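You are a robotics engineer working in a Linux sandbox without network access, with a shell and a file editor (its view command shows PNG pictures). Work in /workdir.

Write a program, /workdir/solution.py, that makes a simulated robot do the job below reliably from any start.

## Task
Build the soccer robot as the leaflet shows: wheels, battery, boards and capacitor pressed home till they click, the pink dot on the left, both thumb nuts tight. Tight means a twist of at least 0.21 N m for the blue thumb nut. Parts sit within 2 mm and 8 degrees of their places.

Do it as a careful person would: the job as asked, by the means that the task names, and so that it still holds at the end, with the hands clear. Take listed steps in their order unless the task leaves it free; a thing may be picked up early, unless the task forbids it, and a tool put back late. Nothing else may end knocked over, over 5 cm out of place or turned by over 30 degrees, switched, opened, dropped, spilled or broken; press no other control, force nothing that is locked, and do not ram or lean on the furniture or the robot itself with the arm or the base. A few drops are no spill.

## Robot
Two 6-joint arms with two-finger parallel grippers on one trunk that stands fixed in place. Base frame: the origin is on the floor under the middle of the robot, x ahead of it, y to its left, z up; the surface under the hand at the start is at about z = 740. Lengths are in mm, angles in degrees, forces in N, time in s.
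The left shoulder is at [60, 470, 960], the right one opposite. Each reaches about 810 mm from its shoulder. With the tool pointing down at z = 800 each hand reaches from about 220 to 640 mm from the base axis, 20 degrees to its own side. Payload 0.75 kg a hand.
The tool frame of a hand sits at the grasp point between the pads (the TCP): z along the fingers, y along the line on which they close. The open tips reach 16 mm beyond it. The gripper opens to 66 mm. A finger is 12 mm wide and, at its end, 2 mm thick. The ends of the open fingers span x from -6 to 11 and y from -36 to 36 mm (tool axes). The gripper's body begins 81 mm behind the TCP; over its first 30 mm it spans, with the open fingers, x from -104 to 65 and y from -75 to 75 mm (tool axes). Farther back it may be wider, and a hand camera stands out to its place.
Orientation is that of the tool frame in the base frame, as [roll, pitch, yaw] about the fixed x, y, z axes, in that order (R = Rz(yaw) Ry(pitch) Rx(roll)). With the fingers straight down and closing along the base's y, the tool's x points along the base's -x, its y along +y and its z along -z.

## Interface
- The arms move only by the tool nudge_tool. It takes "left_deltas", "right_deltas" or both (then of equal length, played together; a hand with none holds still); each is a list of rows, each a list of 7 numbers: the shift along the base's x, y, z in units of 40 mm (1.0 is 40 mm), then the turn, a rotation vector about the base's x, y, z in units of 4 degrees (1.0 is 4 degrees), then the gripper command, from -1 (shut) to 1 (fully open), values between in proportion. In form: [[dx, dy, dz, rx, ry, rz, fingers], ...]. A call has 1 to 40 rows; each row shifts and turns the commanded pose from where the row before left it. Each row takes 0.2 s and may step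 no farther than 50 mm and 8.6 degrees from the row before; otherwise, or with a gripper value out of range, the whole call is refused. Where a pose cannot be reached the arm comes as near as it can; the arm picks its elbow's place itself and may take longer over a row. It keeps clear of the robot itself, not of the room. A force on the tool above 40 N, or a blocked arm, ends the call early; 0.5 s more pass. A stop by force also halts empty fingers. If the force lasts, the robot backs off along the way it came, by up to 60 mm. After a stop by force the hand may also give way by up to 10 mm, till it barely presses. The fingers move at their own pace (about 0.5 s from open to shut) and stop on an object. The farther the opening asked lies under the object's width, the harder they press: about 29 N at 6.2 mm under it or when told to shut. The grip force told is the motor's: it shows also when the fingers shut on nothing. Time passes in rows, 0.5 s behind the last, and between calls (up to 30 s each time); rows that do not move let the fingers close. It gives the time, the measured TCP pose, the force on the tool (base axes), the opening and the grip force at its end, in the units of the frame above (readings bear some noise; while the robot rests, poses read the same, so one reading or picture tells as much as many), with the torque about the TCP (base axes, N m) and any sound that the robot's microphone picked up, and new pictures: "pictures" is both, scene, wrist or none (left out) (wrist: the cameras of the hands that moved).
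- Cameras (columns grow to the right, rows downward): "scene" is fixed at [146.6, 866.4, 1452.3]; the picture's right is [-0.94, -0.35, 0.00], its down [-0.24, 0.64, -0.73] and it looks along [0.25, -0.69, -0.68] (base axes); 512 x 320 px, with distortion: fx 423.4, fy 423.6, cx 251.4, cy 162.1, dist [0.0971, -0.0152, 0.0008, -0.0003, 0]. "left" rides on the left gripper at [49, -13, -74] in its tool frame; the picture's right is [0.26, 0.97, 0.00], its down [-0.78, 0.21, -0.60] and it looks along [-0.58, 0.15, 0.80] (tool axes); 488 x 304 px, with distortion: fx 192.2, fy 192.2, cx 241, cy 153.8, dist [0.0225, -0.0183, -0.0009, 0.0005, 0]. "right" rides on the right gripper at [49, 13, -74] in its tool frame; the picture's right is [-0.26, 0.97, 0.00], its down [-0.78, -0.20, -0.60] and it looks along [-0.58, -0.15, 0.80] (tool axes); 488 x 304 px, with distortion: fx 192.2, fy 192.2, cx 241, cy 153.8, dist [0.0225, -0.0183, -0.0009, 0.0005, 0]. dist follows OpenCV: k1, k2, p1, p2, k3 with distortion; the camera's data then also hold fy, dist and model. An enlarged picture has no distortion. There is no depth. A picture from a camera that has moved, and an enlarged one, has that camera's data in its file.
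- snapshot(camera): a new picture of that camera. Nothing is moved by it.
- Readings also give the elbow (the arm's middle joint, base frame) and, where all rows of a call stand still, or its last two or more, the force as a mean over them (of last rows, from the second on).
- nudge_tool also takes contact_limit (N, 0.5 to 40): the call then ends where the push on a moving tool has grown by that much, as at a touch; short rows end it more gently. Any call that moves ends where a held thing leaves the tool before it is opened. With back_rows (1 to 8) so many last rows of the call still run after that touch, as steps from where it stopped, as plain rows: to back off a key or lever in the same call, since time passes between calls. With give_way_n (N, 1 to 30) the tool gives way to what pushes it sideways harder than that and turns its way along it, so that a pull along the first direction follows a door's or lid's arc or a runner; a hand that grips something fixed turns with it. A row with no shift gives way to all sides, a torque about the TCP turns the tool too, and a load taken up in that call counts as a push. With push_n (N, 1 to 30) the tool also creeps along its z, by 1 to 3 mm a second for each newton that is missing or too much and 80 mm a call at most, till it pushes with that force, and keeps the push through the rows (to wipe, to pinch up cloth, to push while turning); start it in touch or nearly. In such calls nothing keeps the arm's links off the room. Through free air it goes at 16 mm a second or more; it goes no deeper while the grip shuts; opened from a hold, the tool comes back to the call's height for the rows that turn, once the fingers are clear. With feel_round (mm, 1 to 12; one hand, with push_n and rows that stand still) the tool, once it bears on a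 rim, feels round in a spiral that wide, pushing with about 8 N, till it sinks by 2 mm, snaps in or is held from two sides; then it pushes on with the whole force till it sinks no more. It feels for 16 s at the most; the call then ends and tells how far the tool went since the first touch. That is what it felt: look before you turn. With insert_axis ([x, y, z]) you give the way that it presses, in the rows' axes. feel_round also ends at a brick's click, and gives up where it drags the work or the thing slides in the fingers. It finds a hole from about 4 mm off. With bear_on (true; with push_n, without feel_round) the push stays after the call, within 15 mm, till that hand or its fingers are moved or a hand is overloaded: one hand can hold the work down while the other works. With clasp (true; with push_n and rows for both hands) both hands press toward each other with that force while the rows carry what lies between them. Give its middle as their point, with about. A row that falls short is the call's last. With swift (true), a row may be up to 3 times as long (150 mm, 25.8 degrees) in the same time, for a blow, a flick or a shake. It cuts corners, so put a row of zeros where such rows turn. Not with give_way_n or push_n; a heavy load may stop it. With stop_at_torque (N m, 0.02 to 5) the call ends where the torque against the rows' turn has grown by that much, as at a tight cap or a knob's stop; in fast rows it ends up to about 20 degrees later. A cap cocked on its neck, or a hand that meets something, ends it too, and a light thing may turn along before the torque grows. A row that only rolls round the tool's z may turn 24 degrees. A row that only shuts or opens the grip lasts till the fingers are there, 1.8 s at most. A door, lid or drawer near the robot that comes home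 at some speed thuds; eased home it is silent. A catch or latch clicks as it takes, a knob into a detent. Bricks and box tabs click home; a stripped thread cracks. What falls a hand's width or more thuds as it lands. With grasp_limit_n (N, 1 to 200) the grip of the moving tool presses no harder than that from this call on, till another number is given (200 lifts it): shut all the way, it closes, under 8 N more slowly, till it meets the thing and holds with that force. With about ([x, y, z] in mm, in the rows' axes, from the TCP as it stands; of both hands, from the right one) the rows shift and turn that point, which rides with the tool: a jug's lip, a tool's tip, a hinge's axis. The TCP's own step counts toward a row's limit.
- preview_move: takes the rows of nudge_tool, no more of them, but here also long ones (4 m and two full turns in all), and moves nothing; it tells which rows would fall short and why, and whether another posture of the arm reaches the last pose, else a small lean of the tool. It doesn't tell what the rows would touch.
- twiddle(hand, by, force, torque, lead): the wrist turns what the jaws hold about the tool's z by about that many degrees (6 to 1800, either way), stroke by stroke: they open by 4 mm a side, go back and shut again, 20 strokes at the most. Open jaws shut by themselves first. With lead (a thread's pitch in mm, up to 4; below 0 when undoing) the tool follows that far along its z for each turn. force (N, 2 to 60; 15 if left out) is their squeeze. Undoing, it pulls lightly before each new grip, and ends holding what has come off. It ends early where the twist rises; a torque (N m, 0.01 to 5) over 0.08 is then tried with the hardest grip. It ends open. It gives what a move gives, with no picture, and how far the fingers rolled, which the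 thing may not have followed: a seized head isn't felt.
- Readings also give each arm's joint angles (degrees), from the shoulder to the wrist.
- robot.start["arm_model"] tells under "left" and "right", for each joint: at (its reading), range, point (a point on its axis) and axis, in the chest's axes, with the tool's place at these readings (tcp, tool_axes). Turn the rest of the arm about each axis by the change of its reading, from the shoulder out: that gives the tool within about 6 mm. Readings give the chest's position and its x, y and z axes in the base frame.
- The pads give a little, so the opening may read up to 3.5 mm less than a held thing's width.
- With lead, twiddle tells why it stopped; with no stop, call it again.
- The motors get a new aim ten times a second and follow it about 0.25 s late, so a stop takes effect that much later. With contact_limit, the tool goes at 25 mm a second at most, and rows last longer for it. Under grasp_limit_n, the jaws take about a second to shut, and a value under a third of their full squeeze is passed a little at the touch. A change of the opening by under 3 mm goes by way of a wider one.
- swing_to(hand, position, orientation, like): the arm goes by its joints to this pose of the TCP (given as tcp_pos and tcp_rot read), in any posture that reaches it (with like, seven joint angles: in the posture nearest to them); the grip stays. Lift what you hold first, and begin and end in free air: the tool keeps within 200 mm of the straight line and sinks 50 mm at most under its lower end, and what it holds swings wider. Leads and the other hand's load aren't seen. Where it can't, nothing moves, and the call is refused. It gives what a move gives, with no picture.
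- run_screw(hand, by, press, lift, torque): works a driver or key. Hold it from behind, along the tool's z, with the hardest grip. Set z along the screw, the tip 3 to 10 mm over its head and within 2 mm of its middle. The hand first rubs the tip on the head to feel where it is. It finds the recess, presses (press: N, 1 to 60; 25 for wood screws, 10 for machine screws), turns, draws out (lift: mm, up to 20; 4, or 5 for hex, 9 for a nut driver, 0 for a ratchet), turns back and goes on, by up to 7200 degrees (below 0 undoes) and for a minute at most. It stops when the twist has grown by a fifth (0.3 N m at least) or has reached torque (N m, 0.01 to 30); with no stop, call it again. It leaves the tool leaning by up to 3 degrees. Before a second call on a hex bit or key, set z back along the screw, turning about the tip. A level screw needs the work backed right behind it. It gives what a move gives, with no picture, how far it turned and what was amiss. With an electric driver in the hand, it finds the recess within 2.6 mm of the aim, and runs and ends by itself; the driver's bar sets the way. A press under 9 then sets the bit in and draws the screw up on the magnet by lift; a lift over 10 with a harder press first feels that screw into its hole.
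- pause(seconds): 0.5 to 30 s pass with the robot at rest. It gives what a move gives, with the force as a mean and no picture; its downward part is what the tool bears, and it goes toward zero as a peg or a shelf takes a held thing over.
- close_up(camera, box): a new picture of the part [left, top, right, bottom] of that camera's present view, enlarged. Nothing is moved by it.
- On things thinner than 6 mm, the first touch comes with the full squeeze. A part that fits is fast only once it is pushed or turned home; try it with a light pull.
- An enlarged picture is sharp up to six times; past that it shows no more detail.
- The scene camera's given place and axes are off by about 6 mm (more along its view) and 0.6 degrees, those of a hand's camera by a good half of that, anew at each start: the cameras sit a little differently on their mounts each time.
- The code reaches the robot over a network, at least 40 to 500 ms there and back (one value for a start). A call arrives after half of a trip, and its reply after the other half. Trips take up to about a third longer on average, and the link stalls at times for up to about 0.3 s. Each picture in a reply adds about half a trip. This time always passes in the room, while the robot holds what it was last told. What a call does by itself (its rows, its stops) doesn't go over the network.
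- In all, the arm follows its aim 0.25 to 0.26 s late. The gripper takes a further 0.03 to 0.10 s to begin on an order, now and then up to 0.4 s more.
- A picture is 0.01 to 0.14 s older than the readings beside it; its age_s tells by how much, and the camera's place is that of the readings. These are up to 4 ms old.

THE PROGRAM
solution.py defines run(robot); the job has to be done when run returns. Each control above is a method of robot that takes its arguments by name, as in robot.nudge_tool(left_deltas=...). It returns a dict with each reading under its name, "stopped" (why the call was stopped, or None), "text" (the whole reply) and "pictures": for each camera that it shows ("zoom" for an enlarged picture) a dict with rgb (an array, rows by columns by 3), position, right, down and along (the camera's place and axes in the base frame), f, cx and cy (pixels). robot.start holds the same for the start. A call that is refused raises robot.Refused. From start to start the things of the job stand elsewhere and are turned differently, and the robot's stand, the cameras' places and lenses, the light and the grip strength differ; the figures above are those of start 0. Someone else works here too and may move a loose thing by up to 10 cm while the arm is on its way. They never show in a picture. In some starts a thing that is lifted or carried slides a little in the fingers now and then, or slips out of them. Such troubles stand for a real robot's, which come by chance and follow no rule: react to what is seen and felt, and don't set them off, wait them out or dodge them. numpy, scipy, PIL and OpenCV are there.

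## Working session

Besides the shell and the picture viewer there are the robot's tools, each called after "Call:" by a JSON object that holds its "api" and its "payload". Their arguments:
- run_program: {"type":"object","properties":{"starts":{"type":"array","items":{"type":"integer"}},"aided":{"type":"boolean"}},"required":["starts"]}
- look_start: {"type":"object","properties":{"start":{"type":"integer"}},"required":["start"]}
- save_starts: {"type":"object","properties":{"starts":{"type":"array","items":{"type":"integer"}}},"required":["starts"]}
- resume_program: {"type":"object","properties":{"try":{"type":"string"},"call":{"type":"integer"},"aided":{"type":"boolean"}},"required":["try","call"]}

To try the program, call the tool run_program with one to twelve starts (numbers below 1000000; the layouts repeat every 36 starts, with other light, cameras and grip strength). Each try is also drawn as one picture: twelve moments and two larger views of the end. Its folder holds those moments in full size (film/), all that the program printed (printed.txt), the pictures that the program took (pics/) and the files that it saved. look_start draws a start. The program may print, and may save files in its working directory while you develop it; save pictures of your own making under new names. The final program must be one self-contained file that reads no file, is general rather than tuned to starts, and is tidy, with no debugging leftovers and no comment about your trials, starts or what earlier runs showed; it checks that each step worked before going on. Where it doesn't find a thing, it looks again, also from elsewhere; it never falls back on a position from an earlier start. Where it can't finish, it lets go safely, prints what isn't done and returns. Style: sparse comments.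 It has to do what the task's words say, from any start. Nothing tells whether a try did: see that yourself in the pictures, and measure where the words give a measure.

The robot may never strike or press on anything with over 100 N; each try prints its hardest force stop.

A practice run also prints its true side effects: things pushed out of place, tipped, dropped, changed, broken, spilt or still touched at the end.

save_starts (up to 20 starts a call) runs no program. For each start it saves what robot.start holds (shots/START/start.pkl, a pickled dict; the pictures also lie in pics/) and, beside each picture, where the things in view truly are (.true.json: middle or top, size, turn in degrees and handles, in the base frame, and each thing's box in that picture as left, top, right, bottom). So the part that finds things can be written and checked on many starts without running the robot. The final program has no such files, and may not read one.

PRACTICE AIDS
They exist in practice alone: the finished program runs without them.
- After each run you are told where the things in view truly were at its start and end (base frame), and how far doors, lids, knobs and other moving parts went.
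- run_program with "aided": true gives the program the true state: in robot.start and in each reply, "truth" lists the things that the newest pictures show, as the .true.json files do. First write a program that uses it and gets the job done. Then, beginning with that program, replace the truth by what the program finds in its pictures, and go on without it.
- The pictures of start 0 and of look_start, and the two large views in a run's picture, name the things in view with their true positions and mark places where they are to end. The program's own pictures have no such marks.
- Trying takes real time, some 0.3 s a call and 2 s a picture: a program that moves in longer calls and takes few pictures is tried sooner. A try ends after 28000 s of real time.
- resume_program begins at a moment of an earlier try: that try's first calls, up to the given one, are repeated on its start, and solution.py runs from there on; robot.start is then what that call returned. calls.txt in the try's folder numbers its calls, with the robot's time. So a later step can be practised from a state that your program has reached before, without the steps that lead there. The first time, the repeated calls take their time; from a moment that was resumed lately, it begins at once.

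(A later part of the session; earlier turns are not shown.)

View /workdir/v/m.png

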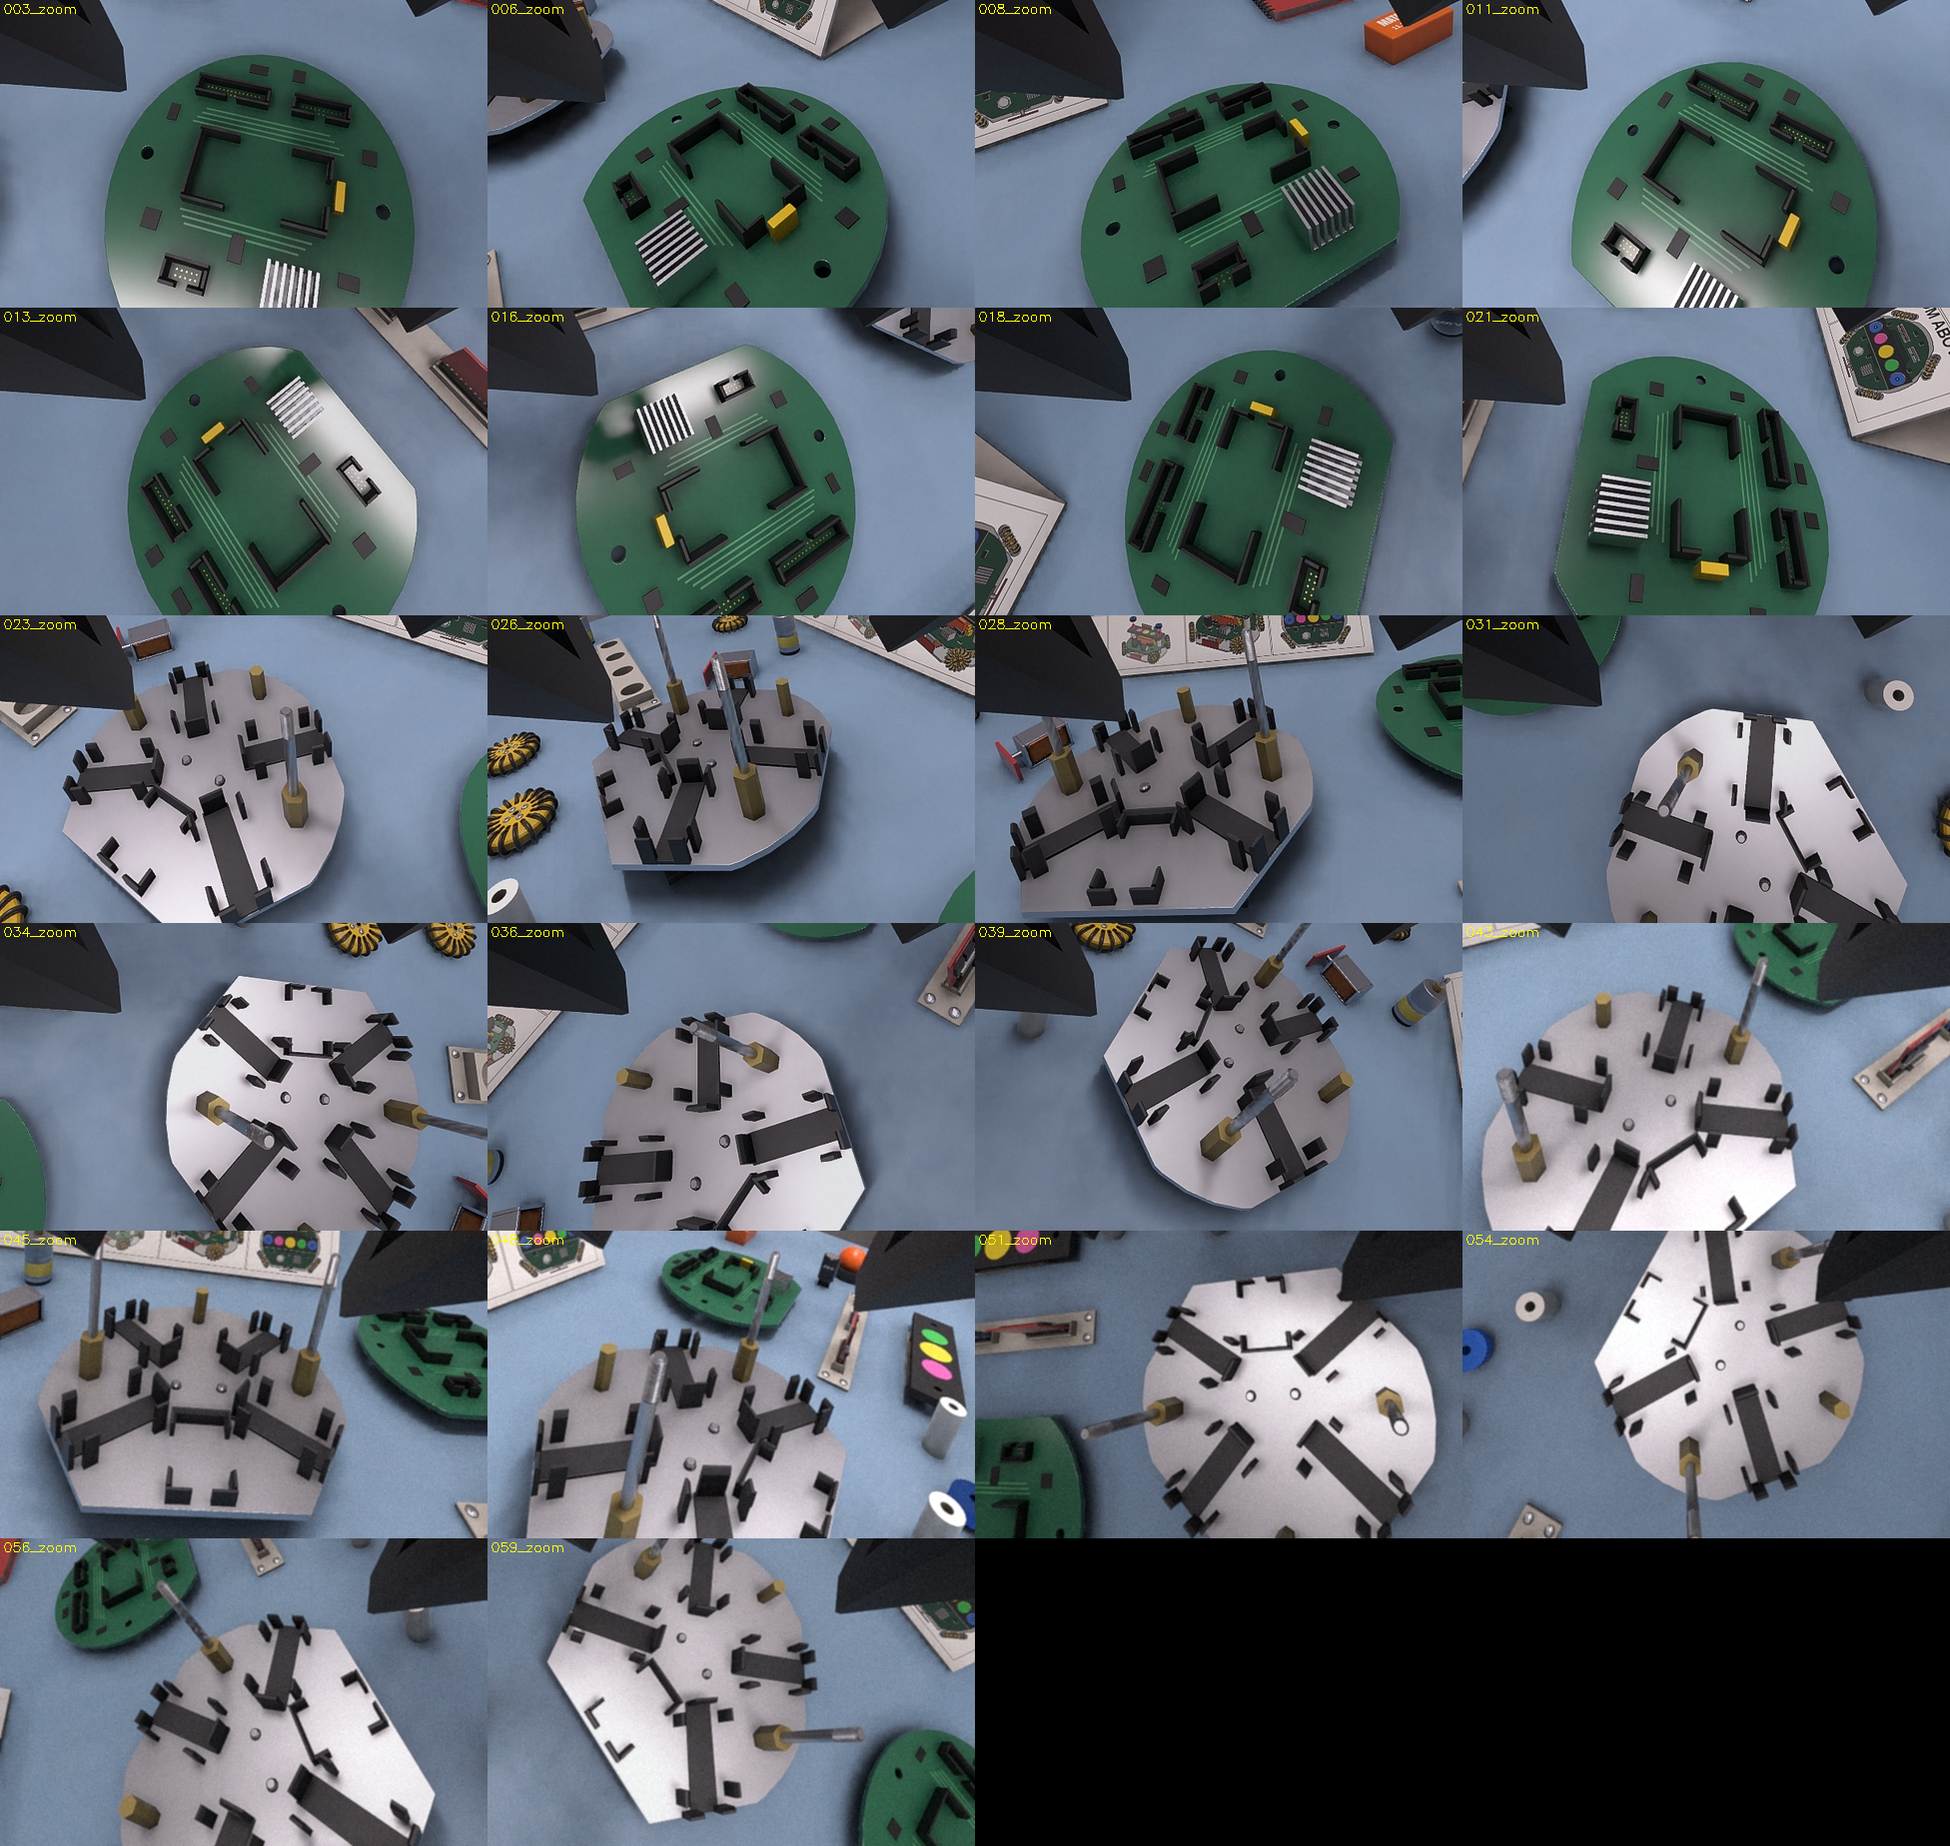

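```bash
cd /workdir; cat > dev/kin.py <<'EOF'
import numpy as np
import cv2
from scipy.spatial.transform import Rotation as Rot

X, Y, Z = np.eye(3)
DOWN = np.diag([-1., 1., -1.])


def unit(v):
    v = np.asarray(v, float)
    return v / np.maximum(np.linalg.norm(v, axis=-1, keepdims=True), 1e-9)


def turn(vec):
    """Rotation matrix of a rotation vector in degrees."""
    return cv2.Rodrigues(np.radians(np.asarray(vec, float)))[0]


def rotvec(R):
    return Rot.from_matrix(R[..., :3, :3]).as_rotvec(degrees=True)


def pose(p=(0, 0, 0), R=None):
    T = np.eye(4)
    T[:3, 3] = p
    if R is not None:
        T[:3, :3] = R
    return T


def spin(axis, deg, p=(0, 0, 0)):
    return pose(p, turn(np.asarray(axis) * deg))


def inv(T):
    return pose(-T[:3, :3].T @ T[:3, 3], T[:3, :3].T)


def apply(T, P):
    return np.asarray(P, float) @ T[:3, :3].T + T[:3, 3]


SHOULDER = {'left': np.array([60, 470, 960.]), 'right': np.array([60, -470, 960.])}
SIGNS = {'left': np.array([-1, 1, 1, -1, 1, -1.]), 'right': np.ones(6)}
UPPER, FORE, HAND = np.array([60, 0, 300.]), 300., 199.8


def chain(side, q):
    """Joint origins, joint axes and tool pose for the six joint angles."""
    R, p, points, axes = np.eye(3), SHOULDER[side], [], []
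    for a, axis, link in zip(q, (Z, Y, Y, Z, Y, Z), (0 * Z, UPPER, FORE * Z, 0 * Z, 0 * Z, HAND * Z)):
        points.append(p)
        axes.append(R @ axis)
        R = R @ turn(axis * a)
        p = p + R @ link
    return np.array(points), np.array(axes), pose(p, R)


def fk(side, q):
    return chain(side, q)[2]


def jacobian(side, q):
    """Tool shift (mm) and turn (degrees) for one degree of each joint."""
    points, axes, T = chain(side, q)
    return np.vstack([np.radians(np.cross(axes, T[:3, 3] - points)).T, axes.T])


def ik(side, T):
    """Joint angles for one tool pose or a stack of them; NaN where out of reach."""
    w = T[..., :3, 3] - HAND * T[..., :3, 2] - SHOULDER[side]
    upper, crook = np.linalg.norm(UPPER), np.arctan2(UPPER[0], UPPER[2])
    head = np.arctan2(w[..., 1], w[..., 0])
    c = ((w ** 2).sum(-1) - upper ** 2 - FORE ** 2) / (2 * upper * FORE)
    bend = np.arccos(np.where(np.abs(c) <= 1, c, np.nan))
    lift = np.arctan2(np.hypot(w[..., 0], w[..., 1]), w[..., 2]) - np.arctan2(FORE * np.sin(bend), upper + FORE * c)
    ch, sh, cp, sp = np.cos(head), np.sin(head), np.cos(lift + bend), np.sin(lift + bend)
    fore = np.stack([np.stack([ch * cp, sh * cp, -sp], -1), np.stack([-sh, ch, 0 * ch], -1),
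                     np.stack([ch * sp, sh * sp, cp], -1)], -2)
    M = fore @ T[..., :3, :3]
    return np.degrees(np.stack([head, lift - crook, bend + crook, np.arctan2(M[..., 1, 2], M[..., 0, 2]),
                                np.arccos(np.clip(M[..., 2, 2], -1, 1)), np.arctan2(M[..., 2, 1], -M[..., 2, 0])], -1))
EOF
cat > dev/t2.py <<'EOF'
import pickle
def rd(r, side):
    return pose(r[side + '_tcp_pos'], Rot.from_euler('xyz', r[side + '_tcp_rot'], degrees=True).as_matrix())
def run(robot):
    log = []
    for k, poses in enumerate(({'left': pose([350, 400, 950], turn(Y * -10) @ DOWN), 'right': pose([350, -400, 950], turn(Y * -10) @ DOWN)},
                  {'left': pose([520, 100, 950], turn(Z * -40) @ turn(Y * -30) @ DOWN), 'right': pose([520, -200, 950], turn(Z * 40) @ turn(Y * -30) @ DOWN @ turn(Z * 120))})):
        for s, T in poses.items():
            r = robot.swing_to(hand=s, position=T[:3, 3].tolist(), orientation=Rot.from_matrix(T[:3, :3]).as_euler('xyz', degrees=True).tolist())
        cmd = dict(poses)
        q0 = {s: ik(s, T) for s, T in poses.items()}
        for a in [0, 1.5, 3, 2.5, 2, 1.5, 1, .5, 0, -.5, -1, -1.1, -1.2, -1.3, -1.4, -1.5, -1.6, -3, -2.5, -2, -1.5, -1, -.5, 0, .5, 1, 1.1, 1.2, 1.3, 1.4, 1.4, 1.4]:
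            kw = {}
            for s in poses:
                T = fk(s, q0[s] + a * np.array([.5, .5, 1, 1, 1, 1]))
                d = np.r_[(T[:3, 3] - cmd[s][:3, 3]) / 40, rotvec(T[:3, :3] @ cmd[s][:3, :3].T) / 4]
                kw[s + '_deltas'] = [[*map(float, d), 1.0]]
                cmd[s] = T
            r = robot.nudge_tool(**kw)
            for s in poses:
                log.append(dict(k=k, side=s, a=a, qc=ik(s, cmd[s]), q=ik(s, rd(r, s)), qr=np.delete(r[s + '_joint angles'], 2) * SIGNS[s], F=r[s + '_force'], M=r[s + '_ft_torque']))
    pickle.dump(log, open('log.pkl', 'wb'))
EOF
cat dev/kin.py dev/t2.py > solution.py
```

```text
(no output)
```

Call:
{"api": "run_program", "payload": {"starts": [0,1,2,3]}}

```text
start 0: the program ran to its end; ended at 82 s after 68 calls; force stops 0; side effects: none; picture: runs/009_start0/film.png
truly, at the start (base frame, mm): gear motor middle [363.0, 320.0, 774.0], turned -22.0 degrees; gear motor middle [266.0, 408.0, 774.0], turned 68.0 degrees; gear motor middle [402.0, 493.0, 774.0], turned 175.0 degrees; gear motor middle [614.0, 193.0, 774.0], turned 171.0 degrees; kicker solenoid middle [538.0, 191.0, 752.0], turned -128.0 degrees; green circuit deck middle [533.0, -185.0, 766.0], turned -90.0 degrees; black marker bar middle [312.0, -214.0, 756.0], turned -91.0 degrees; white spacer middle [324.0, 0.0, 760.0], turned 126.0 degrees; white spacer middle [312.0, -97.0, 760.0], turned -149.0 degrees; yellow robot wheel middle [316.0, 101.0, 748.0], turned 0.0 degrees; yellow robot wheel middle [303.0, 208.0, 748.0], turned -36.0 degrees; yellow robot wheel middle [334.0, 429.0, 748.0], turned -77.0 degrees; yellow robot wheel middle [602.0, 338.0, 748.0], turned 90.0 degrees; orange battery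 middle [592.0, -374.0, 753.0], turned -86.0 degrees; red driver board middle [394.0, -153.0, 768.0], turned -90.0 degrees; blue control board middle [394.0, -229.0, 768.0], turned -90.0 degrees
truly, at the end (base frame, mm): gear motor middle [363.0, 320.0, 774.0], turned -22.0 degrees; gear motor middle [266.0, 408.0, 774.0], turned 68.0 degrees; gear motor middle [402.0, 493.0, 774.0], turned 175.0 degrees; gear motor middle [614.0, 193.0, 774.0], turned 171.0 degrees; kicker solenoid middle [538.0, 191.0, 752.0], turned -128.0 degrees; green circuit deck middle [533.0, -185.0, 766.0], turned -90.0 degrees; black marker bar middle [312.0, -214.0, 756.0], turned -91.0 degrees; white spacer middle [324.0, 0.0, 760.0], turned 126.0 degrees; white spacer middle [312.0, -97.0, 760.0], turned -149.0 degrees; yellow robot wheel middle [316.0, 101.0, 748.0], turned 0.0 degrees; yellow robot wheel middle [303.0, 208.0, 748.0], turned -36.0 degrees; yellow robot wheel middle [334.0, 429.0, 748.0], turned -77.0 degrees; yellow robot wheel middle [602.0, 338.0, 748.0], turned 90.0 degrees; orange battery middle [592.0, -374.0, 753.0], turned -86.0 degrees; red driver board middle [394.0, -153.0, 768.0], turned -90.0 degrees; blue control board middle [394.0, -229.0, 768.0], turned -90.0 degrees

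start 1: the program ran to its end; ended at 61 s after 68 calls; force stops 0; side effects: none; picture: runs/009_start1/film.png
truly, at the start (base frame, mm): gear motor middle [505.0, 156.0, 774.0], turned -176.0 degrees; gear motor middle [332.0, 356.0, 774.0], turned 5.0 degrees; gear motor middle [566.0, 224.0, 774.0], turned 70.0 degrees; gear motor middle [332.0, 168.0, 774.0], turned 88.0 degrees; kicker solenoid middle [718.0, 388.0, 752.0], turned 66.0 degrees; green circuit deck middle [562.0, -245.0, 762.0], turned 93.0 degrees; black marker bar middle [365.0, -215.0, 756.0], turned -90.0 degrees; white spacer middle [314.0, 232.0, 760.0], turned -145.0 degrees; white spacer middle [372.0, -331.0, 760.0], turned 128.0 degrees; yellow robot wheel middle [401.0, 188.0, 748.0], turned 153.0 degrees; yellow robot wheel middle [402.0, 278.0, 748.0], turned -103.0 degrees; yellow robot wheel middle [400.0, 398.0, 748.0], turned 91.0 degrees; yellow robot wheel middle [627.0, 330.0, 748.0], turned -33.0 degrees; orange battery middle [553.0, -407.0, 753.0], turned -152.0 degrees; red driver board middle [444.0, -153.0, 768.0], turned -90.0 degrees; blue control board middle [444.0, -229.0, 768.0], turned -90.0 degrees
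truly, at the end (base frame, mm): gear motor middle [505.0, 156.0, 774.0], turned -176.0 degrees; gear motor middle [332.0, 356.0, 774.0], turned 5.0 degrees; gear motor middle [566.0, 224.0, 774.0], turned 70.0 degrees; gear motor middle [332.0, 168.0, 774.0], turned 88.0 degrees; kicker solenoid middle [718.0, 388.0, 752.0], turned 66.0 degrees; green circuit deck middle [562.0, -245.0, 762.0], turned 93.0 degrees; black marker bar middle [365.0, -215.0, 756.0], turned -90.0 degrees; white spacer middle [314.0, 232.0, 760.0], turned -145.0 degrees; white spacer middle [372.0, -331.0, 760.0], turned 128.0 degrees; yellow robot wheel middle [401.0, 188.0, 748.0], turned 153.0 degrees; yellow robot wheel middle [402.0, 278.0, 748.0], turned -103.0 degrees; yellow robot wheel middle [400.0, 398.0, 748.0], turned 91.0 degrees; yellow robot wheel middle [627.0, 330.0, 748.0], turned -33.0 degrees; orange battery middle [553.0, -407.0, 753.0], turned -152.0 degrees; red driver board middle [444.0, -153.0, 768.0], turned -90.0 degrees; blue control board middle [444.0, -229.0, 768.0], turned -90.0 degrees

start 2: the program ran to its end; ended at 62 s after 68 calls; force stops 0; side effects: none; picture: runs/009_start2/film.png
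truly, at the start (base frame, mm): gear motor middle [518.0, 162.0, 774.0], turned 53.0 degrees; gear motor middle [595.0, 144.0, 774.0], turned 154.0 degrees; gear motor middle [274.0, 104.0, 774.0], turned -96.0 degrees; gear motor middle [274.0, -160.0, 774.0], turned -103.0 degrees; kicker solenoid middle [619.0, 392.0, 752.0], turned -87.0 degrees; green circuit deck middle [533.0, -285.0, 766.0], turned -90.0 degrees; black marker bar middle [314.0, -315.0, 756.0], turned -91.0 degrees; white spacer middle [331.0, -169.0, 760.0], turned -121.0 degrees; white spacer middle [584.0, -63.0, 760.0], turned 129.0 degrees; yellow robot wheel middle [363.0, 109.0, 748.0], turned -85.0 degrees; yellow robot wheel middle [313.0, 190.0, 748.0], turned -15.0 degrees; yellow robot wheel middle [343.0, 281.0, 748.0], turned 164.0 degrees; yellow robot wheel middle [597.0, 259.0, 748.0], turned -93.0 degrees; orange battery middle [555.0, -439.0, 753.0], turned 28.0 degrees; red driver board middle [394.0, -253.0, 768.0], turned -90.0 degrees; blue control board middle [394.0, -329.0, 768.0], turned -90.0 degrees
truly, at the end (base frame, mm): gear motor middle [518.0, 162.0, 774.0], turned 53.0 degrees; gear motor middle [595.0, 144.0, 774.0], turned 154.0 degrees; gear motor middle [274.0, 104.0, 774.0], turned -96.0 degrees; gear motor middle [274.0, -160.0, 774.0], turned -103.0 degrees; kicker solenoid middle [619.0, 392.0, 752.0], turned -87.0 degrees; green circuit deck middle [533.0, -285.0, 766.0], turned -90.0 degrees; black marker bar middle [314.0, -315.0, 756.0], turned -91.0 degrees; white spacer middle [331.0, -169.0, 760.0], turned -121.0 degrees; white spacer middle [584.0, -63.0, 760.0], turned 129.0 degrees; yellow robot wheel middle [363.0, 109.0, 748.0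], turned -85.0 degrees; yellow robot wheel middle [313.0, 190.0, 748.0], turned -15.0 degrees; yellow robot wheel middle [343.0, 281.0, 748.0], turned 164.0 degrees; yellow robot wheel middle [597.0, 259.0, 748.0], turned -93.0 degrees; orange battery middle [555.0, -439.0, 753.0], turned 28.0 degrees; red driver board middle [394.0, -253.0, 768.0], turned -90.0 degrees; blue control board middle [394.0, -329.0, 768.0], turned -90.0 degrees

start 3: the program ran to its end; ended at 63 s after 68 calls; force stops 0; side effects: none; picture: runs/009_start3/film.png
truly, at the start (base frame, mm): gear motor middle [319.0, 413.0, 774.0], turned -17.0 degrees; gear motor middle [296.0, 338.0, 774.0], turned 38.0 degrees; gear motor middle [632.0, 25.0, 774.0], turned 142.0 degrees; gear motor middle [670.0, 337.0, 774.0], turned 121.0 degrees; kicker solenoid middle [568.0, 257.0, 752.0], turned -9.0 degrees; green circuit deck middle [575.0, -198.0, 766.0], turned 21.0 degrees; black marker bar middle [357.0, -212.0, 756.0], turned -92.0 degrees; white spacer middle [612.0, 194.0, 760.0], turned 29.0 degrees; white spacer middle [310.0, 180.0, 760.0], turned -149.0 degrees; yellow robot wheel middle [390.0, 211.0, 748.0], turned -56.0 degrees; yellow robot wheel middle [392.0, 327.0, 748.0], turned -1.0 degrees; yellow robot wheel middle [405.0, 439.0, 748.0], turned -124.0 degrees; yellow robot wheel middle [613.0, 418.0, 748.0], turned -112.0 degrees; orange battery middle [588.0, -419.0, 753.0], turned 34.0 degrees; red driver board middle [444.0, -153.0, 768.0], turned -90.0 degrees; blue control board middle [444.0, -229.0, 768.0], turned -90.0 degrees
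truly, at the end (base frame, mm): gear motor middle [319.0, 413.0, 774.0], turned -17.0 degrees; gear motor middle [296.0, 338.0, 774.0], turned 38.0 degrees; gear motor middle [670.0, 337.0, 774.0], turned 121.0 degrees; kicker solenoid middle [568.0, 257.0, 752.0], turned -9.0 degrees; green circuit deck middle [575.0, -198.0, 766.0], turned 21.0 degrees; black marker bar middle [357.0, -212.0, 756.0], turned -92.0 degrees; white spacer middle [612.0, 194.0, 760.0], turned 29.0 degrees; white spacer middle [310.0, 180.0, 760.0], turned -149.0 degrees; yellow robot wheel middle [390.0, 211.0, 748.0], turned -56.0 degrees; yellow robot wheel middle [392.0, 327.0, 748.0], turned -1.0 degrees; yellow robot wheel middle [405.0, 439.0, 748.0], turned -124.0 degrees; yellow robot wheel middle [613.0, 418.0, 748.0], turned -112.0 degrees; orange battery middle [588.0, -419.0, 753.0], turned 34.0 degrees; red driver board middle [444.0, -153.0, 768.0], turned -90.0 degrees; blue control board middle [444.0, -229.0, 768.0], turned -90.0 degrees; black capacitor middle [437.0, -315.0, 766.0], turned -164.0 degrees
```

```bash
cd /workdir; ls -la --time-style=full-iso runs/009*/log.pkl runs/009*/solution.py | cut -c 30-; python3 -c "import matplotlib" ; cat > dev/a2.py <<'EOF'
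import pickle, glob, numpy as np
np.set_printoptions(precision=2, suppress=True, linewidth=200)
for f in sorted(glob.glob('runs/009*/log.pkl')):
    L=pickle.load(open(f,'rb'))
    for k in (0,1):
        for s in ('left','right'):
            l=[x for x in L if x['k']==k and x['side']==s]
            e=np.array([x['qc']-x['q'] for x in l])
            up=e[[25,26,27,28,29]].mean(0); dn=e[[12,13,14,15,16]].mean(0)
            print(f[9:15],k,s[0],'band',(up-dn)/2,'bias',(up+dn)/2,'qerr',np.abs(np.array([x['q']-x['qr'] for x in l]).mean(0)).max().round(2))
L=pickle.load(open('runs/009_start0/log.pkl','rb'))
for x in L:
    if x['k']==1 and x['side']=='left': print(x['a'],x['qc']-x['q'],x['F'])
EOF
python3 dev/a2.py
```

```text
6 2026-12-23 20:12:01.530642410 +0000 runs/009_start0/log.pkl
5 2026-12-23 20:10:49.590645641 +0000 runs/009_start0/solution.py
6 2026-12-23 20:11:49.086918710 +0000 runs/009_start1/log.pkl
5 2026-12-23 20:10:50.511047939 +0000 runs/009_start1/solution.py
6 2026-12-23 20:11:52.521098283 +0000 runs/009_start2/log.pkl
5 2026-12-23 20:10:50.586280252 +0000 runs/009_start2/solution.py
6 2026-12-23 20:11:46.694559994 +0000 runs/009_start3/log.pkl
5 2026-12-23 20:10:50.951235773 +0000 runs/009_start3/solution.py
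start0 0 l band [-0.02  0.72  0.42  0.18  0.04  0.02] bias [ 0.03 -0.74 -0.34 -0.02  0.03  0.04] qerr 0.1
start0 0 r band [0.12 0.78 0.26 0.03 0.25 0.23] bias [-0.09 -0.86 -0.25  0.09 -0.1  -0.14] qerr 0.1
start0 1 l band [0.1  0.97 0.22 0.14 0.06 0.11] bias [-0.   -1.46 -0.43 -0.02 -0.08  0.04] qerr 0.15
start0 1 r band [ 0.13  0.87  0.26 -0.    0.15  0.22] bias [ 0.01 -1.26 -0.35  0.09 -0.11 -0.08] qerr 0.1
start1 0 l band [0.06 0.77 0.41 0.11 0.14 0.09] bias [ 0.03 -0.81 -0.3  -0.06  0.05  0.1 ] qerr 0.1
start1 0 r band [0.15 0.65 0.34 0.1  0.18 0.24] bias [-0.01 -0.74 -0.26  0.01 -0.07  0.01] qerr 0.1
start1 1 l band [0.1  1.02 0.18 0.23 0.13 0.02] bias [ 0.02 -1.44 -0.72 -0.01  0.1  -0.01] qerr 0.14
start1 1 r band [0.02 1.07 0.1  0.09 0.32 0.11] bias [-0.   -1.3  -0.42  0.01 -0.01  0.01] qerr 0.1
start2 0 l band [0.08 0.69 0.35 0.02 0.26 0.19] bias [ 0.02 -0.71 -0.39 -0.04  0.   -0.03] qerr 0.11
start2 0 r band [0.14 0.69 0.32 0.05 0.2  0.17] bias [ 0.01 -0.81 -0.25  0.01 -0.06 -0.02] qerr 0.1
start2 1 l band [0.14 1.03 0.35 0.09 0.17 0.14] bias [ 0.04 -1.44 -0.47 -0.05 -0.08  0.1 ] qerr 0.15
start2 1 r band [0.16 0.87 0.16 0.03 0.24 0.14] bias [-0.01 -1.37 -0.32 -0.02 -0.12 -0.07] qerr 0.11
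start3 0 l band [0.08 0.9  0.23 0.08 0.24 0.09] bias [ 0.13 -0.74 -0.26 -0.01 -0.11  0.11] qerr 0.11
start3 0 r band [0.06 0.8  0.32 0.16 0.13 0.1 ] bias [ 0.   -0.77 -0.29 -0.14  0.01  0.02] qerr 0.12
start3 1 l band [0.06 0.75 0.07 0.19 0.21 0.08] bias [ 0.02 -1.48 -0.51 -0.06  0.05  0.07] qerr 0.14
start3 1 r band [0.11 0.82 0.19 0.02 0.35 0.12] bias [-0.07 -1.32 -0.48  0.27  0.01 -0.38] qerr 0.1
0 [-0.01 -0.43 -0.51 -0.37 -0.35  0.5 ] [-7.6, 5.9, -1.0]
1.5 [ 0.09 -0.3   0.04  0.01  0.19  0.44] [0.9, -0.9, 2.3]
3 [ 0.09 -0.37  0.32  0.32 -0.17 -0.15] [1.5, -0.7, 2.2]
2.5 [-0.17 -0.66 -0.2  -0.23 -0.53 -0.25] [-2.3, 1.9, 1.8]
2 [-0.14 -0.9  -0.46 -0.09 -0.57 -0.22] [-3.9, 3.6, -0.9]
1.5 [-0.01 -1.18 -0.81 -0.49 -0.15  0.16] [-4.5, 4.5, -2.1]
1 [-0.08 -1.45 -0.74 -0.34 -0.34  0.06] [-3.7, 3.4, -1.9]
0.5 [-0.24 -1.66 -0.73  0.2  -0.34 -0.31] [-0.4, 0.8, -2.3]
0 [-0.08 -1.9  -1.12 -0.39  0.03  0.08] [-1.3, 1.8, -2.7]
-0.5 [-0.09 -2.1  -0.99 -0.37 -0.06 -0.3 ] [-1.4, 1.7, -2.4]
-1 [-0.13 -2.37 -0.89 -0.12 -0.14 -0.09] [2.7, -2.8, -3.9]
-1.1 [-0.08 -2.36 -0.67 -0.15 -0.21  0.02] [1.5, -1.2, -1.7]
-1.2 [-0.12 -2.43 -0.67 -0.05 -0.28 -0.13] [-0.7, -0.4, -4.0]
-1.3 [-0.11 -2.39 -0.52 -0.19 -0.33 -0.15] [-0.5, 1.1, -4.4]
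-1.4 [-0.09 -2.39 -0.64 -0.06 -0.36 -0.35] [2.0, -1.0, -3.0]
-1.5 [-0.08 -2.46 -0.66 -0.2   0.21  0.12] [6.1, -4.7, -2.1]
-1.6 [-0.08 -2.49 -0.74 -0.27  0.07  0.13] [1.1, -0.1, -3.7]
-3 [-0.12 -2.73 -1.03 -0.27 -0.27 -0.37] [0.5, -0.7, -3.9]
-2.5 [ 0.02 -2.38 -0.51  0.23 -0.09  0.13] [2.9, -2.2, -2.8]
-2 [ 0.23 -2.15 -0.19 -0.15  0.23  0.25] [7.7, -8.0, 0.3]
-1.5 [ 0.29 -1.86 -0.31 -0.24  0.19  0.79] [7.4, -6.2, 0.6]
-1 [ 0.12 -1.55 -0.38  0.32  0.25  0.23] [7.2, -6.4, 1.3]
-0.5 [ 0.12 -1.28 -0.37 -0.04  0.5   0.18] [4.2, -4.0, 0.4]
0 [ 0.08 -1.07 -0.18  0.12  0.15 -0.11] [4.1, -3.6, 1.8]
0.5 [ 0.16 -0.76  0.03  0.06 -0.01  0.35] [2.6, -1.5, 2.1]
1 [ 0.1  -0.52 -0.33  0.26  0.19  0.22] [1.8, -2.2, 3.1]
1.1 [ 0.09 -0.56 -0.16  0.   -0.18  0.23] [-2.9, 2.5, 1.3]
1.2 [ 0.11 -0.51 -0.09  0.12 -0.04  0.3 ] [0.5, 0.0, 1.7]
1.3 [ 0.05 -0.44 -0.2   0.15 -0.15 -0.12] [-1.4, 1.6, 1.2]
1.4 [ 0.12 -0.43 -0.25  0.09  0.06  0.1 ] [1.1, -1.1, 2.5]
1.4 [ 0.09 -0.43 -0.33  0.17  0.14 -0.07] [0.0, 0.5, 2.5]
1.4 [ 0.06 -0.46 -0.29  0.18  0.03 -0.1 ] [1.1, -0.2, 2.2]Traceback (most recent call last):
  File "<string>", line 1, in <module>
    import matplotlib
ModuleNotFoundError: No module named 'matplotlib'
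```

```bash
cd /workdir; cat > dev/a2.py <<'EOF'
import pickle, glob, numpy as np
np.set_printoptions(precision=2, suppress=True, linewidth=200)
L=pickle.load(open('runs/009_start1/log.pkl','rb'))
for x in L:
    if x['k']==0 and x['side']=='right': print('%5.1f'%x['a'],x['qc']-x['qr'],x['q']-x['qr'])
EOF
python3 dev/a2.py
```

```text
  0.0 [-0.27 -1.51  0.08 -0.04 -0.18 -0.08] [-0.05 -0.13  0.09 -0.04 -0.01  0.1 ]
  1.5 [ 0.18 -0.66  0.08  0.06  0.22  0.32] [-0.02 -0.03  0.14 -0.03 -0.01  0.11]
  3.0 [ 0.23  0.09 -0.12  0.16  0.62  0.22] [ 0.03 -0.03  0.09 -0.05 -0.01  0.08]
  2.5 [-0.12 -0.26 -0.72 -0.04 -0.18 -0.28] [ 0.03 -0.03  0.04 -0.06 -0.05  0.05]
  2.0 [-0.07 -0.51 -0.52 -0.24 -0.48 -0.08] [ 0.03 -0.11  0.07 -0.1  -0.04  0.21]
  1.5 [-0.22 -0.76 -0.52 -0.14 -0.38 -0.48] [ 0.06 -0.11  0.11 -0.03 -0.1   0.1 ]
  1.0 [-0.17 -1.01 -0.72 -0.14 -0.18 -0.08] [ 0.02 -0.11  0.12 -0.03 -0.12  0.02]
  0.5 [-0.02 -1.26 -0.72 -0.14 -0.18  0.02] [ 0.02 -0.12  0.11 -0.01 -0.03  0.06]
  0.0 [ 0.03 -1.51 -0.52 -0.44 -0.38  0.22] [-0.08 -0.17  0.16  0.06 -0.14  0.02]
 -0.5 [-0.22 -1.56 -0.42  0.16 -0.48 -0.38] [-0.01 -0.08  0.14  0.01 -0.08  0.1 ]
 -1.0 [-0.37 -1.51 -0.52  0.06 -0.48 -0.58] [-0.05 -0.03  0.05  0.01 -0.1  -0.04]
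 -1.1 [-0.32 -1.46 -0.52 -0.04 -0.28 -0.18] [-0.   -0.07  0.07 -0.02  0.01  0.03]
 -1.2 [-0.17 -1.51 -0.52 -0.14 -0.38 -0.08] [-0.   -0.13  0.09 -0.04 -0.06  0.04]
 -1.3 [-0.12 -1.46 -0.42 -0.24 -0.18  0.02] [-0.   -0.14  0.18 -0.05 -0.05  0.14]
 -1.4 [-0.07 -1.51 -0.52 -0.34 -0.28 -0.08] [ 0.09 -0.15  0.09 -0.08 -0.05  0.14]
 -1.5 [-0.12 -1.56 -0.52  0.16 -0.28 -0.48] [ 0.08 -0.11  0.04 -0.04 -0.02  0.15]
 -1.6 [-0.17 -1.51 -0.52 -0.14 -0.38  0.02] [ 0.01 -0.05  0.09 -0.02 -0.09  0.06]
 -3.0 [-0.27 -1.81 -0.32 -0.04 -0.68 -0.28] [ 0.03 -0.12  0.12 -0.08 -0.07  0.17]
 -2.5 [ 0.08 -1.36  0.08 -0.04  0.22  0.32] [ 0.01 -0.09  0.11 -0.   -0.    0.11]
 -2.0 [ 0.23 -1.11 -0.02  0.16  0.02  0.02] [ 0.07 -0.16  0.13 -0.05 -0.15  0.1 ]
 -1.5 [ 0.08 -0.86  0.18  0.16  0.12 -0.08] [-0.06 -0.11  0.07  0.06 -0.03 -0.01]
 -1.0 [-0.07 -0.61  0.08  0.46  0.32 -0.28] [ 0.08 -0.13  0.06  0.    0.01  0.16]
 -0.5 [ 0.08 -0.36  0.08  0.36  0.02  0.02] [ 0.05 -0.11  0.03  0.05 -0.08  0.07]
  0.0 [ 0.13 -0.11  0.08  0.06  0.02  0.12] [-0.   -0.1   0.19 -0.06 -0.17  0.06]
  0.5 [-0.12 -0.16  0.28  0.26  0.12 -0.28] [-0.   -0.09  0.08 -0.09  0.    0.12]
  1.0 [ 0.13 -0.11  0.18  0.06  0.22  0.12] [-0.01 -0.06  0.12 -0.07 -0.11  0.06]
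  1.1 [ 0.18 -0.16  0.28  0.06  0.12  0.22] [ 0.08 -0.06  0.12 -0.04 -0.02  0.08]
  1.2 [ 0.13 -0.11  0.08  0.06  0.12  0.32] [ 0.   -0.    0.04 -0.02 -0.01  0.15]
  1.3 [ 0.18 -0.26  0.18  0.06 -0.08  0.42] [-0.   -0.19  0.16  0.03 -0.07 -0.03]
  1.4 [ 0.13 -0.21  0.18  0.16  0.02  0.52] [-0.03 -0.06  0.05 -0.02  0.04  0.08]
  1.4 [ 0.03 -0.21  0.18  0.16 -0.08  0.02] [-0.08 -0.07  0.09  0.07 -0.02 -0.02]
  1.4 [ 0.03 -0.21  0.18  0.16 -0.08 -0.08] [-0.02 -0.09  0.11  0.05 -0.01  0.05]
```

```bash
cd /workdir; cat > dev/t2.py <<'EOF'
import pickle
def rd(r, side):
    return pose(r[side + '_tcp_pos'], Rot.from_euler('xyz', r[side + '_tcp_rot'], degrees=True).as_matrix())
def run(robot):
    log = []
    poses = {'left': pose([500, 100, 950], turn(Z * -40) @ turn(Y * -30) @ DOWN)}
    for s, T in poses.items():
        r = robot.swing_to(hand=s, position=T[:3, 3].tolist(), orientation=Rot.from_matrix(T[:3, :3]).as_euler('xyz', degrees=True).tolist())
    def rec(k, r):
        log.append((k, r['clock'], r['left_tcp_pos'], r['left_tcp_rot'], r['left_joint angles'], r['right_tcp_pos']))
    for i in range(4): rec('pause', robot.pause(seconds=0.5))
    for i in range(8): rec('zero', robot.nudge_tool(left_deltas=[[0] * 6 + [1]]))
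    for i in range(5): rec('zero5', robot.nudge_tool(left_deltas=[[0] * 6 + [1]] * 5))
    for i in range(3): rec('pause', robot.pause(seconds=0.5))
    for i in range(12): rec('y.5', robot.nudge_tool(left_deltas=[[0.5 / 40 * .64, 0.5 / 40 * .77, 0, 0, 0, 0.012, 1]]))
    for i in range(10): rec('slow', robot.nudge_tool(left_deltas=[[0.1 / 40 * .64, 0.1 / 40 * .77, 0, 0, 0, 0.0024, 1]] * 5))
    with open('log.txt', 'w') as f:
        for l in log: print(*l, file=f)
EOF
cat dev/kin.py dev/t2.py > solution.py
```

```text
(no output)
```

Call:
{"api": "run_program", "payload": {"starts": [1]}}

```text
start 1: the program ran to its end; ended at 50 s after 43 calls; force stops 0; side effects: none; picture: runs/010_start1/film.png
truly, at the start (base frame, mm): gear motor middle [505.0, 156.0, 774.0], turned -176.0 degrees; gear motor middle [332.0, 356.0, 774.0], turned 5.0 degrees; gear motor middle [566.0, 224.0, 774.0], turned 70.0 degrees; gear motor middle [332.0, 168.0, 774.0], turned 88.0 degrees; kicker solenoid middle [718.0, 388.0, 752.0], turned 66.0 degrees; green circuit deck middle [562.0, -245.0, 762.0], turned 93.0 degrees; black marker bar middle [365.0, -215.0, 756.0], turned -90.0 degrees; white spacer middle [314.0, 232.0, 760.0], turned -145.0 degrees; white spacer middle [372.0, -331.0, 760.0], turned 128.0 degrees; yellow robot wheel middle [401.0, 188.0, 748.0], turned 153.0 degrees; yellow robot wheel middle [402.0, 278.0, 748.0], turned -103.0 degrees; yellow robot wheel middle [400.0, 398.0, 748.0], turned 91.0 degrees; yellow robot wheel middle [627.0, 330.0, 748.0], turned -33.0 degrees; orange battery middle [553.0, -407.0, 753.0], turned -152.0 degrees; red driver board middle [444.0, -153.0, 768.0], turned -90.0 degrees; blue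 control board middle [444.0, -229.0, 768.0], turned -90.0 degrees
truly, at the end (base frame, mm): gear motor middle [505.0, 156.0, 774.0], turned -176.0 degrees; gear motor middle [332.0, 356.0, 774.0], turned 5.0 degrees; gear motor middle [566.0, 224.0, 774.0], turned 70.0 degrees; gear motor middle [332.0, 168.0, 774.0], turned 88.0 degrees; kicker solenoid middle [718.0, 388.0, 752.0], turned 66.0 degrees; green circuit deck middle [562.0, -245.0, 762.0], turned 93.0 degrees; black marker bar middle [365.0, -215.0, 756.0], turned -90.0 degrees; white spacer middle [314.0, 232.0, 760.0], turned -145.0 degrees; white spacer middle [372.0, -331.0, 760.0], turned 128.0 degrees; yellow robot wheel middle [401.0, 188.0, 748.0], turned 153.0 degrees; yellow robot wheel middle [402.0, 278.0, 748.0], turned -103.0 degrees; yellow robot wheel middle [400.0, 398.0, 748.0], turned 91.0 degrees; yellow robot wheel middle [627.0, 330.0, 748.0], turned -33.0 degrees; orange battery middle [553.0, -407.0, 753.0], turned -152.0 degrees; red driver board middle [444.0, -153.0, 768.0], turned -90.0 degrees; blue control board middle [444.0, -229.0, 768.0], turned -90.0 degrees
```

```bash
cd /workdir; cat runs/010*/log.txt | tr -d ','
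```

```text
pause 2.8 [496.4 101.2 943.6] [-179.7 28.9 140.2] [40.1 26.4 0.0 79.8 0.2 44.9 0.1] [341.2 -94.2 980.7]
pause 3.9 [496.7 101.3 943.5] [-179.7 28.9 140.2] [40.1 26.4 0.0 79.8 0.2 44.9 0.1] [341.2 -94.2 980.8]
pause 5.0 [496.8 101.2 943.4] [-179.7 29.0 140.2] [40.1 26.5 0.0 79.8 0.2 44.9 0.1] [341.3 -94.0 981.0]
pause 6.1 [497.0 101.2 943.4] [-179.7 29.0 140.2] [40.1 26.5 0.0 79.7 0.2 44.9 0.1] [341.4 -93.9 981.1]
zero 6.9 [497.1 101.2 943.3] [-179.7 29.0 140.2] [40.1 26.5 0.0 79.7 0.1 44.9 0.1] [341.4 -93.9 981.1]
zero 7.7 [497.1 101.2 943.3] [-179.7 29.0 140.2] [40.1 26.5 0.0 79.7 0.1 44.9 0.1] [341.4 -93.9 981.2]
zero 8.5 [497.2 101.2 943.2] [-179.7 29.0 140.2] [40.1 26.5 0.0 79.7 0.1 44.9 0.1] [341.5 -93.9 981.2]
zero 9.3 [497.4 101.0 943.3] [-179.7 29.0 140.2] [40.1 26.5 0.0 79.7 0.1 44.8 0.1] [341.5 -93.9 981.3]
zero 10.1 [497.5 101.0 943.2] [-179.7 29.0 140.2] [40.1 26.5 0.0 79.7 0.1 44.8 0.1] [341.5 -93.9 981.3]
zero 10.9 [497.5 101.0 943.2] [-179.7 29.0 140.2] [40.1 26.6 0.0 79.7 0.1 44.8 0.1] [341.5 -93.8 981.3]
zero 11.7 [497.6 101.0 943.1] [-179.7 29.0 140.2] [40.1 26.6 0.0 79.7 0.1 44.8 0.1] [341.5 -93.8 981.3]
zero 12.6 [497.6 101.0 943.0] [-179.7 29.0 140.2] [40.1 26.6 0.0 79.6 0.1 44.8 0.1] [341.5 -93.8 981.3]
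zero5 14.2 [497.7 101.0 942.9] [-179.7 29.0 140.2] [40.1 26.6 0.0 79.6 0.1 44.8 0.1] [341.4 -93.8 981.3]
zero5 15.8 [497.8 101.1 942.8] [-179.7 29.0 140.2] [40.1 26.6 0.0 79.6 0.1 44.8 0.1] [341.4 -93.8 981.2]
zero5 17.4 [497.9 101.1 942.6] [-179.8 29.0 140.2] [40.1 26.7 0.0 79.6 0.1 44.8 0.1] [341.4 -93.8 981.2]
zero5 19.0 [497.9 101.1 942.5] [-179.8 29.0 140.2] [40.1 26.7 0.0 79.6 0.1 44.8 0.1] [341.4 -93.8 981.2]
zero5 20.6 [498.0 101.1 942.3] [-179.8 29.0 140.2] [40.1 26.7 0.0 79.6 0.1 44.8 0.1] [341.3 -93.8 981.2]
pause 21.7 [497.9 101.1 942.2] [-179.8 29.0 140.2] [40.1 26.7 0.0 79.6 0.1 44.8 0.1] [341.3 -93.8 981.2]
pause 22.8 [498.0 101.1 942.1] [-179.8 28.9 140.2] [40.1 26.7 0.0 79.6 0.1 44.8 0.1] [341.3 -93.8 981.1]
pause 23.9 [498.0 101.1 942.0] [-179.8 28.9 140.2] [40.1 26.7 0.0 79.6 0.1 44.8 0.1] [341.3 -93.8 981.1]
y.5 24.7 [498.0 101.1 941.9] [-179.8 28.9 140.2] [40.1 26.8 0.0 79.6 0.1 44.8 0.1] [341.3 -93.8 981.1]
y.5 25.5 [498.1 101.2 941.8] [-179.8 28.9 140.1] [40.1 26.8 0.0 79.6 0.1 44.8 0.0] [341.3 -93.7 981.1]
y.5 26.3 [498.9 101.9 941.7] [-179.8 28.9 140.1] [39.9 26.8 0.0 79.6 0.2 44.8 -0.2] [341.3 -93.7 981.1]
y.5 27.1 [498.9 102.0 941.6] [-179.8 28.9 140.1] [39.9 26.8 0.0 79.6 0.2 44.8 -0.2] [341.3 -93.7 981.1]
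y.5 27.9 [499.0 102.1 941.5] [-179.8 28.9 140.1] [39.9 26.8 0.0 79.6 0.2 44.8 -0.2] [341.2 -93.7 981.1]
y.5 28.7 [499.1 102.1 941.5] [-179.8 28.9 140.1] [39.9 26.8 0.0 79.6 0.2 44.8 -0.2] [341.2 -93.7 981.1]
y.5 29.6 [499.8 103.0 941.6] [-179.8 28.9 140.4] [39.8 26.8 0.0 79.6 0.1 44.8 0.0] [341.2 -93.7 981.0]
y.5 30.4 [500.0 103.1 941.5] [-179.9 28.9 140.4] [39.8 26.8 0.0 79.6 0.1 44.8 0.1] [341.2 -93.7 981.0]
y.5 31.2 [500.4 103.8 941.3] [-179.9 28.9 140.5] [39.7 26.8 0.0 79.5 0.1 44.8 0.1] [341.2 -93.7 981.0]
y.5 32.0 [500.5 103.9 941.2] [-179.9 28.9 140.5] [39.7 26.8 0.0 79.6 0.1 44.8 0.1] [341.2 -93.7 981.0]
y.5 32.8 [500.9 104.4 941.0] [-179.9 28.9 140.5] [39.6 26.9 0.0 79.6 0.1 44.8 0.0] [341.2 -93.7 981.0]
y.5 33.6 [501.1 104.8 940.9] [-179.9 28.9 140.5] [39.6 26.9 0.0 79.6 0.1 44.8 0.0] [341.2 -93.7 981.0]
slow 35.2 [501.7 105.7 940.8] [-179.9 28.8 140.5] [39.5 26.9 0.0 79.6 0.2 44.7 -0.2] [341.2 -93.7 981.0]
slow 36.8 [502.1 106.1 940.7] [-179.9 28.8 140.5] [39.4 26.9 0.0 79.6 0.2 44.7 -0.3] [341.2 -93.7 981.0]
slow 38.4 [502.1 106.0 940.2] [-179.9 28.8 140.5] [39.4 26.9 0.0 79.6 0.2 44.7 -0.3] [341.2 -93.7 980.9]
slow 40.0 [503.1 106.9 940.3] [-179.9 28.8 140.8] [39.3 26.9 0.0 79.6 0.1 44.7 0.0] [341.2 -93.7 980.9]
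slow 41.6 [503.4 107.3 940.2] [-179.9 28.8 140.8] [39.3 26.9 0.0 79.6 0.0 44.7 0.0] [341.2 -93.7 980.9]
slow 43.2 [503.9 108.0 939.9] [-179.9 28.8 140.9] [39.2 27.0 0.0 79.6 0.0 44.7 0.0] [341.2 -93.7 980.9]
slow 44.9 [504.0 108.0 939.9] [-179.9 28.8 140.9] [39.2 27.0 0.0 79.6 0.0 44.8 0.0] [341.2 -93.7 980.9]
slow 46.5 [504.8 109.2 940.0] [180.0 28.8 140.9] [39.0 27.0 0.0 79.5 0.1 44.8 -0.2] [341.2 -93.7 980.8]
slow 48.1 [505.5 109.9 939.7] [-180.0 28.7 140.9] [38.9 27.0 0.0 79.5 0.2 44.8 -0.3] [341.1 -93.7 980.8]
slow 49.7 [505.9 110.1 939.8] [-180.0 28.7 140.9] [38.8 27.0 0.0 79.5 0.2 44.8 -0.5] [341.1 -93.7 980.8]
```

```bash
cd /workdir; cat > dev/rect.py <<'EOF'
import pickle, numpy as np, cv2
def rect(pic, z, c, half, k=4, grid=10):
    n=int(2*half*k)
    v,u=np.mgrid[0:n,0:n]
    P=np.stack([c[0]+half-v/k, c[1]+half-u/k, 0*u+z],-1)-pic['position']
    a=P@pic['along']
    im=cv2.remap(pic['rgb'][...,::-1].copy(),(pic['cx']+pic['f']*(P@pic['right'])/a).astype('f4'),(pic['cy']+pic['f']*(P@pic['down'])/a).astype('f4'),cv2.INTER_CUBIC)
    for g in range(-int(half//grid)*grid,int(half)+1,grid):
        t=int((half-g)*k)
        for h in range(-int(half//grid)*grid,int(half)+1,grid):
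            cv2.circle(im,(t,int((half-h)*k)),1,(0,0,255) if g and h else (0,255,255),-1)
        if g%20==0:
            cv2.putText(im,str(g),(t-8,12),0,.4,(0,255,255),1); cv2.putText(im,str(g),(0,t+4),0,.4,(0,255,255),1)
    return im
if __name__=='__main__':
    L=pickle.load(open('runs/008_start0/log.pkl','rb'))
    cv2.imwrite('v/m.png',np.hstack([rect(L[7]['pic'],760,[525,-185],100),rect(L[18]['pic'],760,[450,0],100)]))
EOF
python3 dev/rect.py
```

```text
(no output)
```

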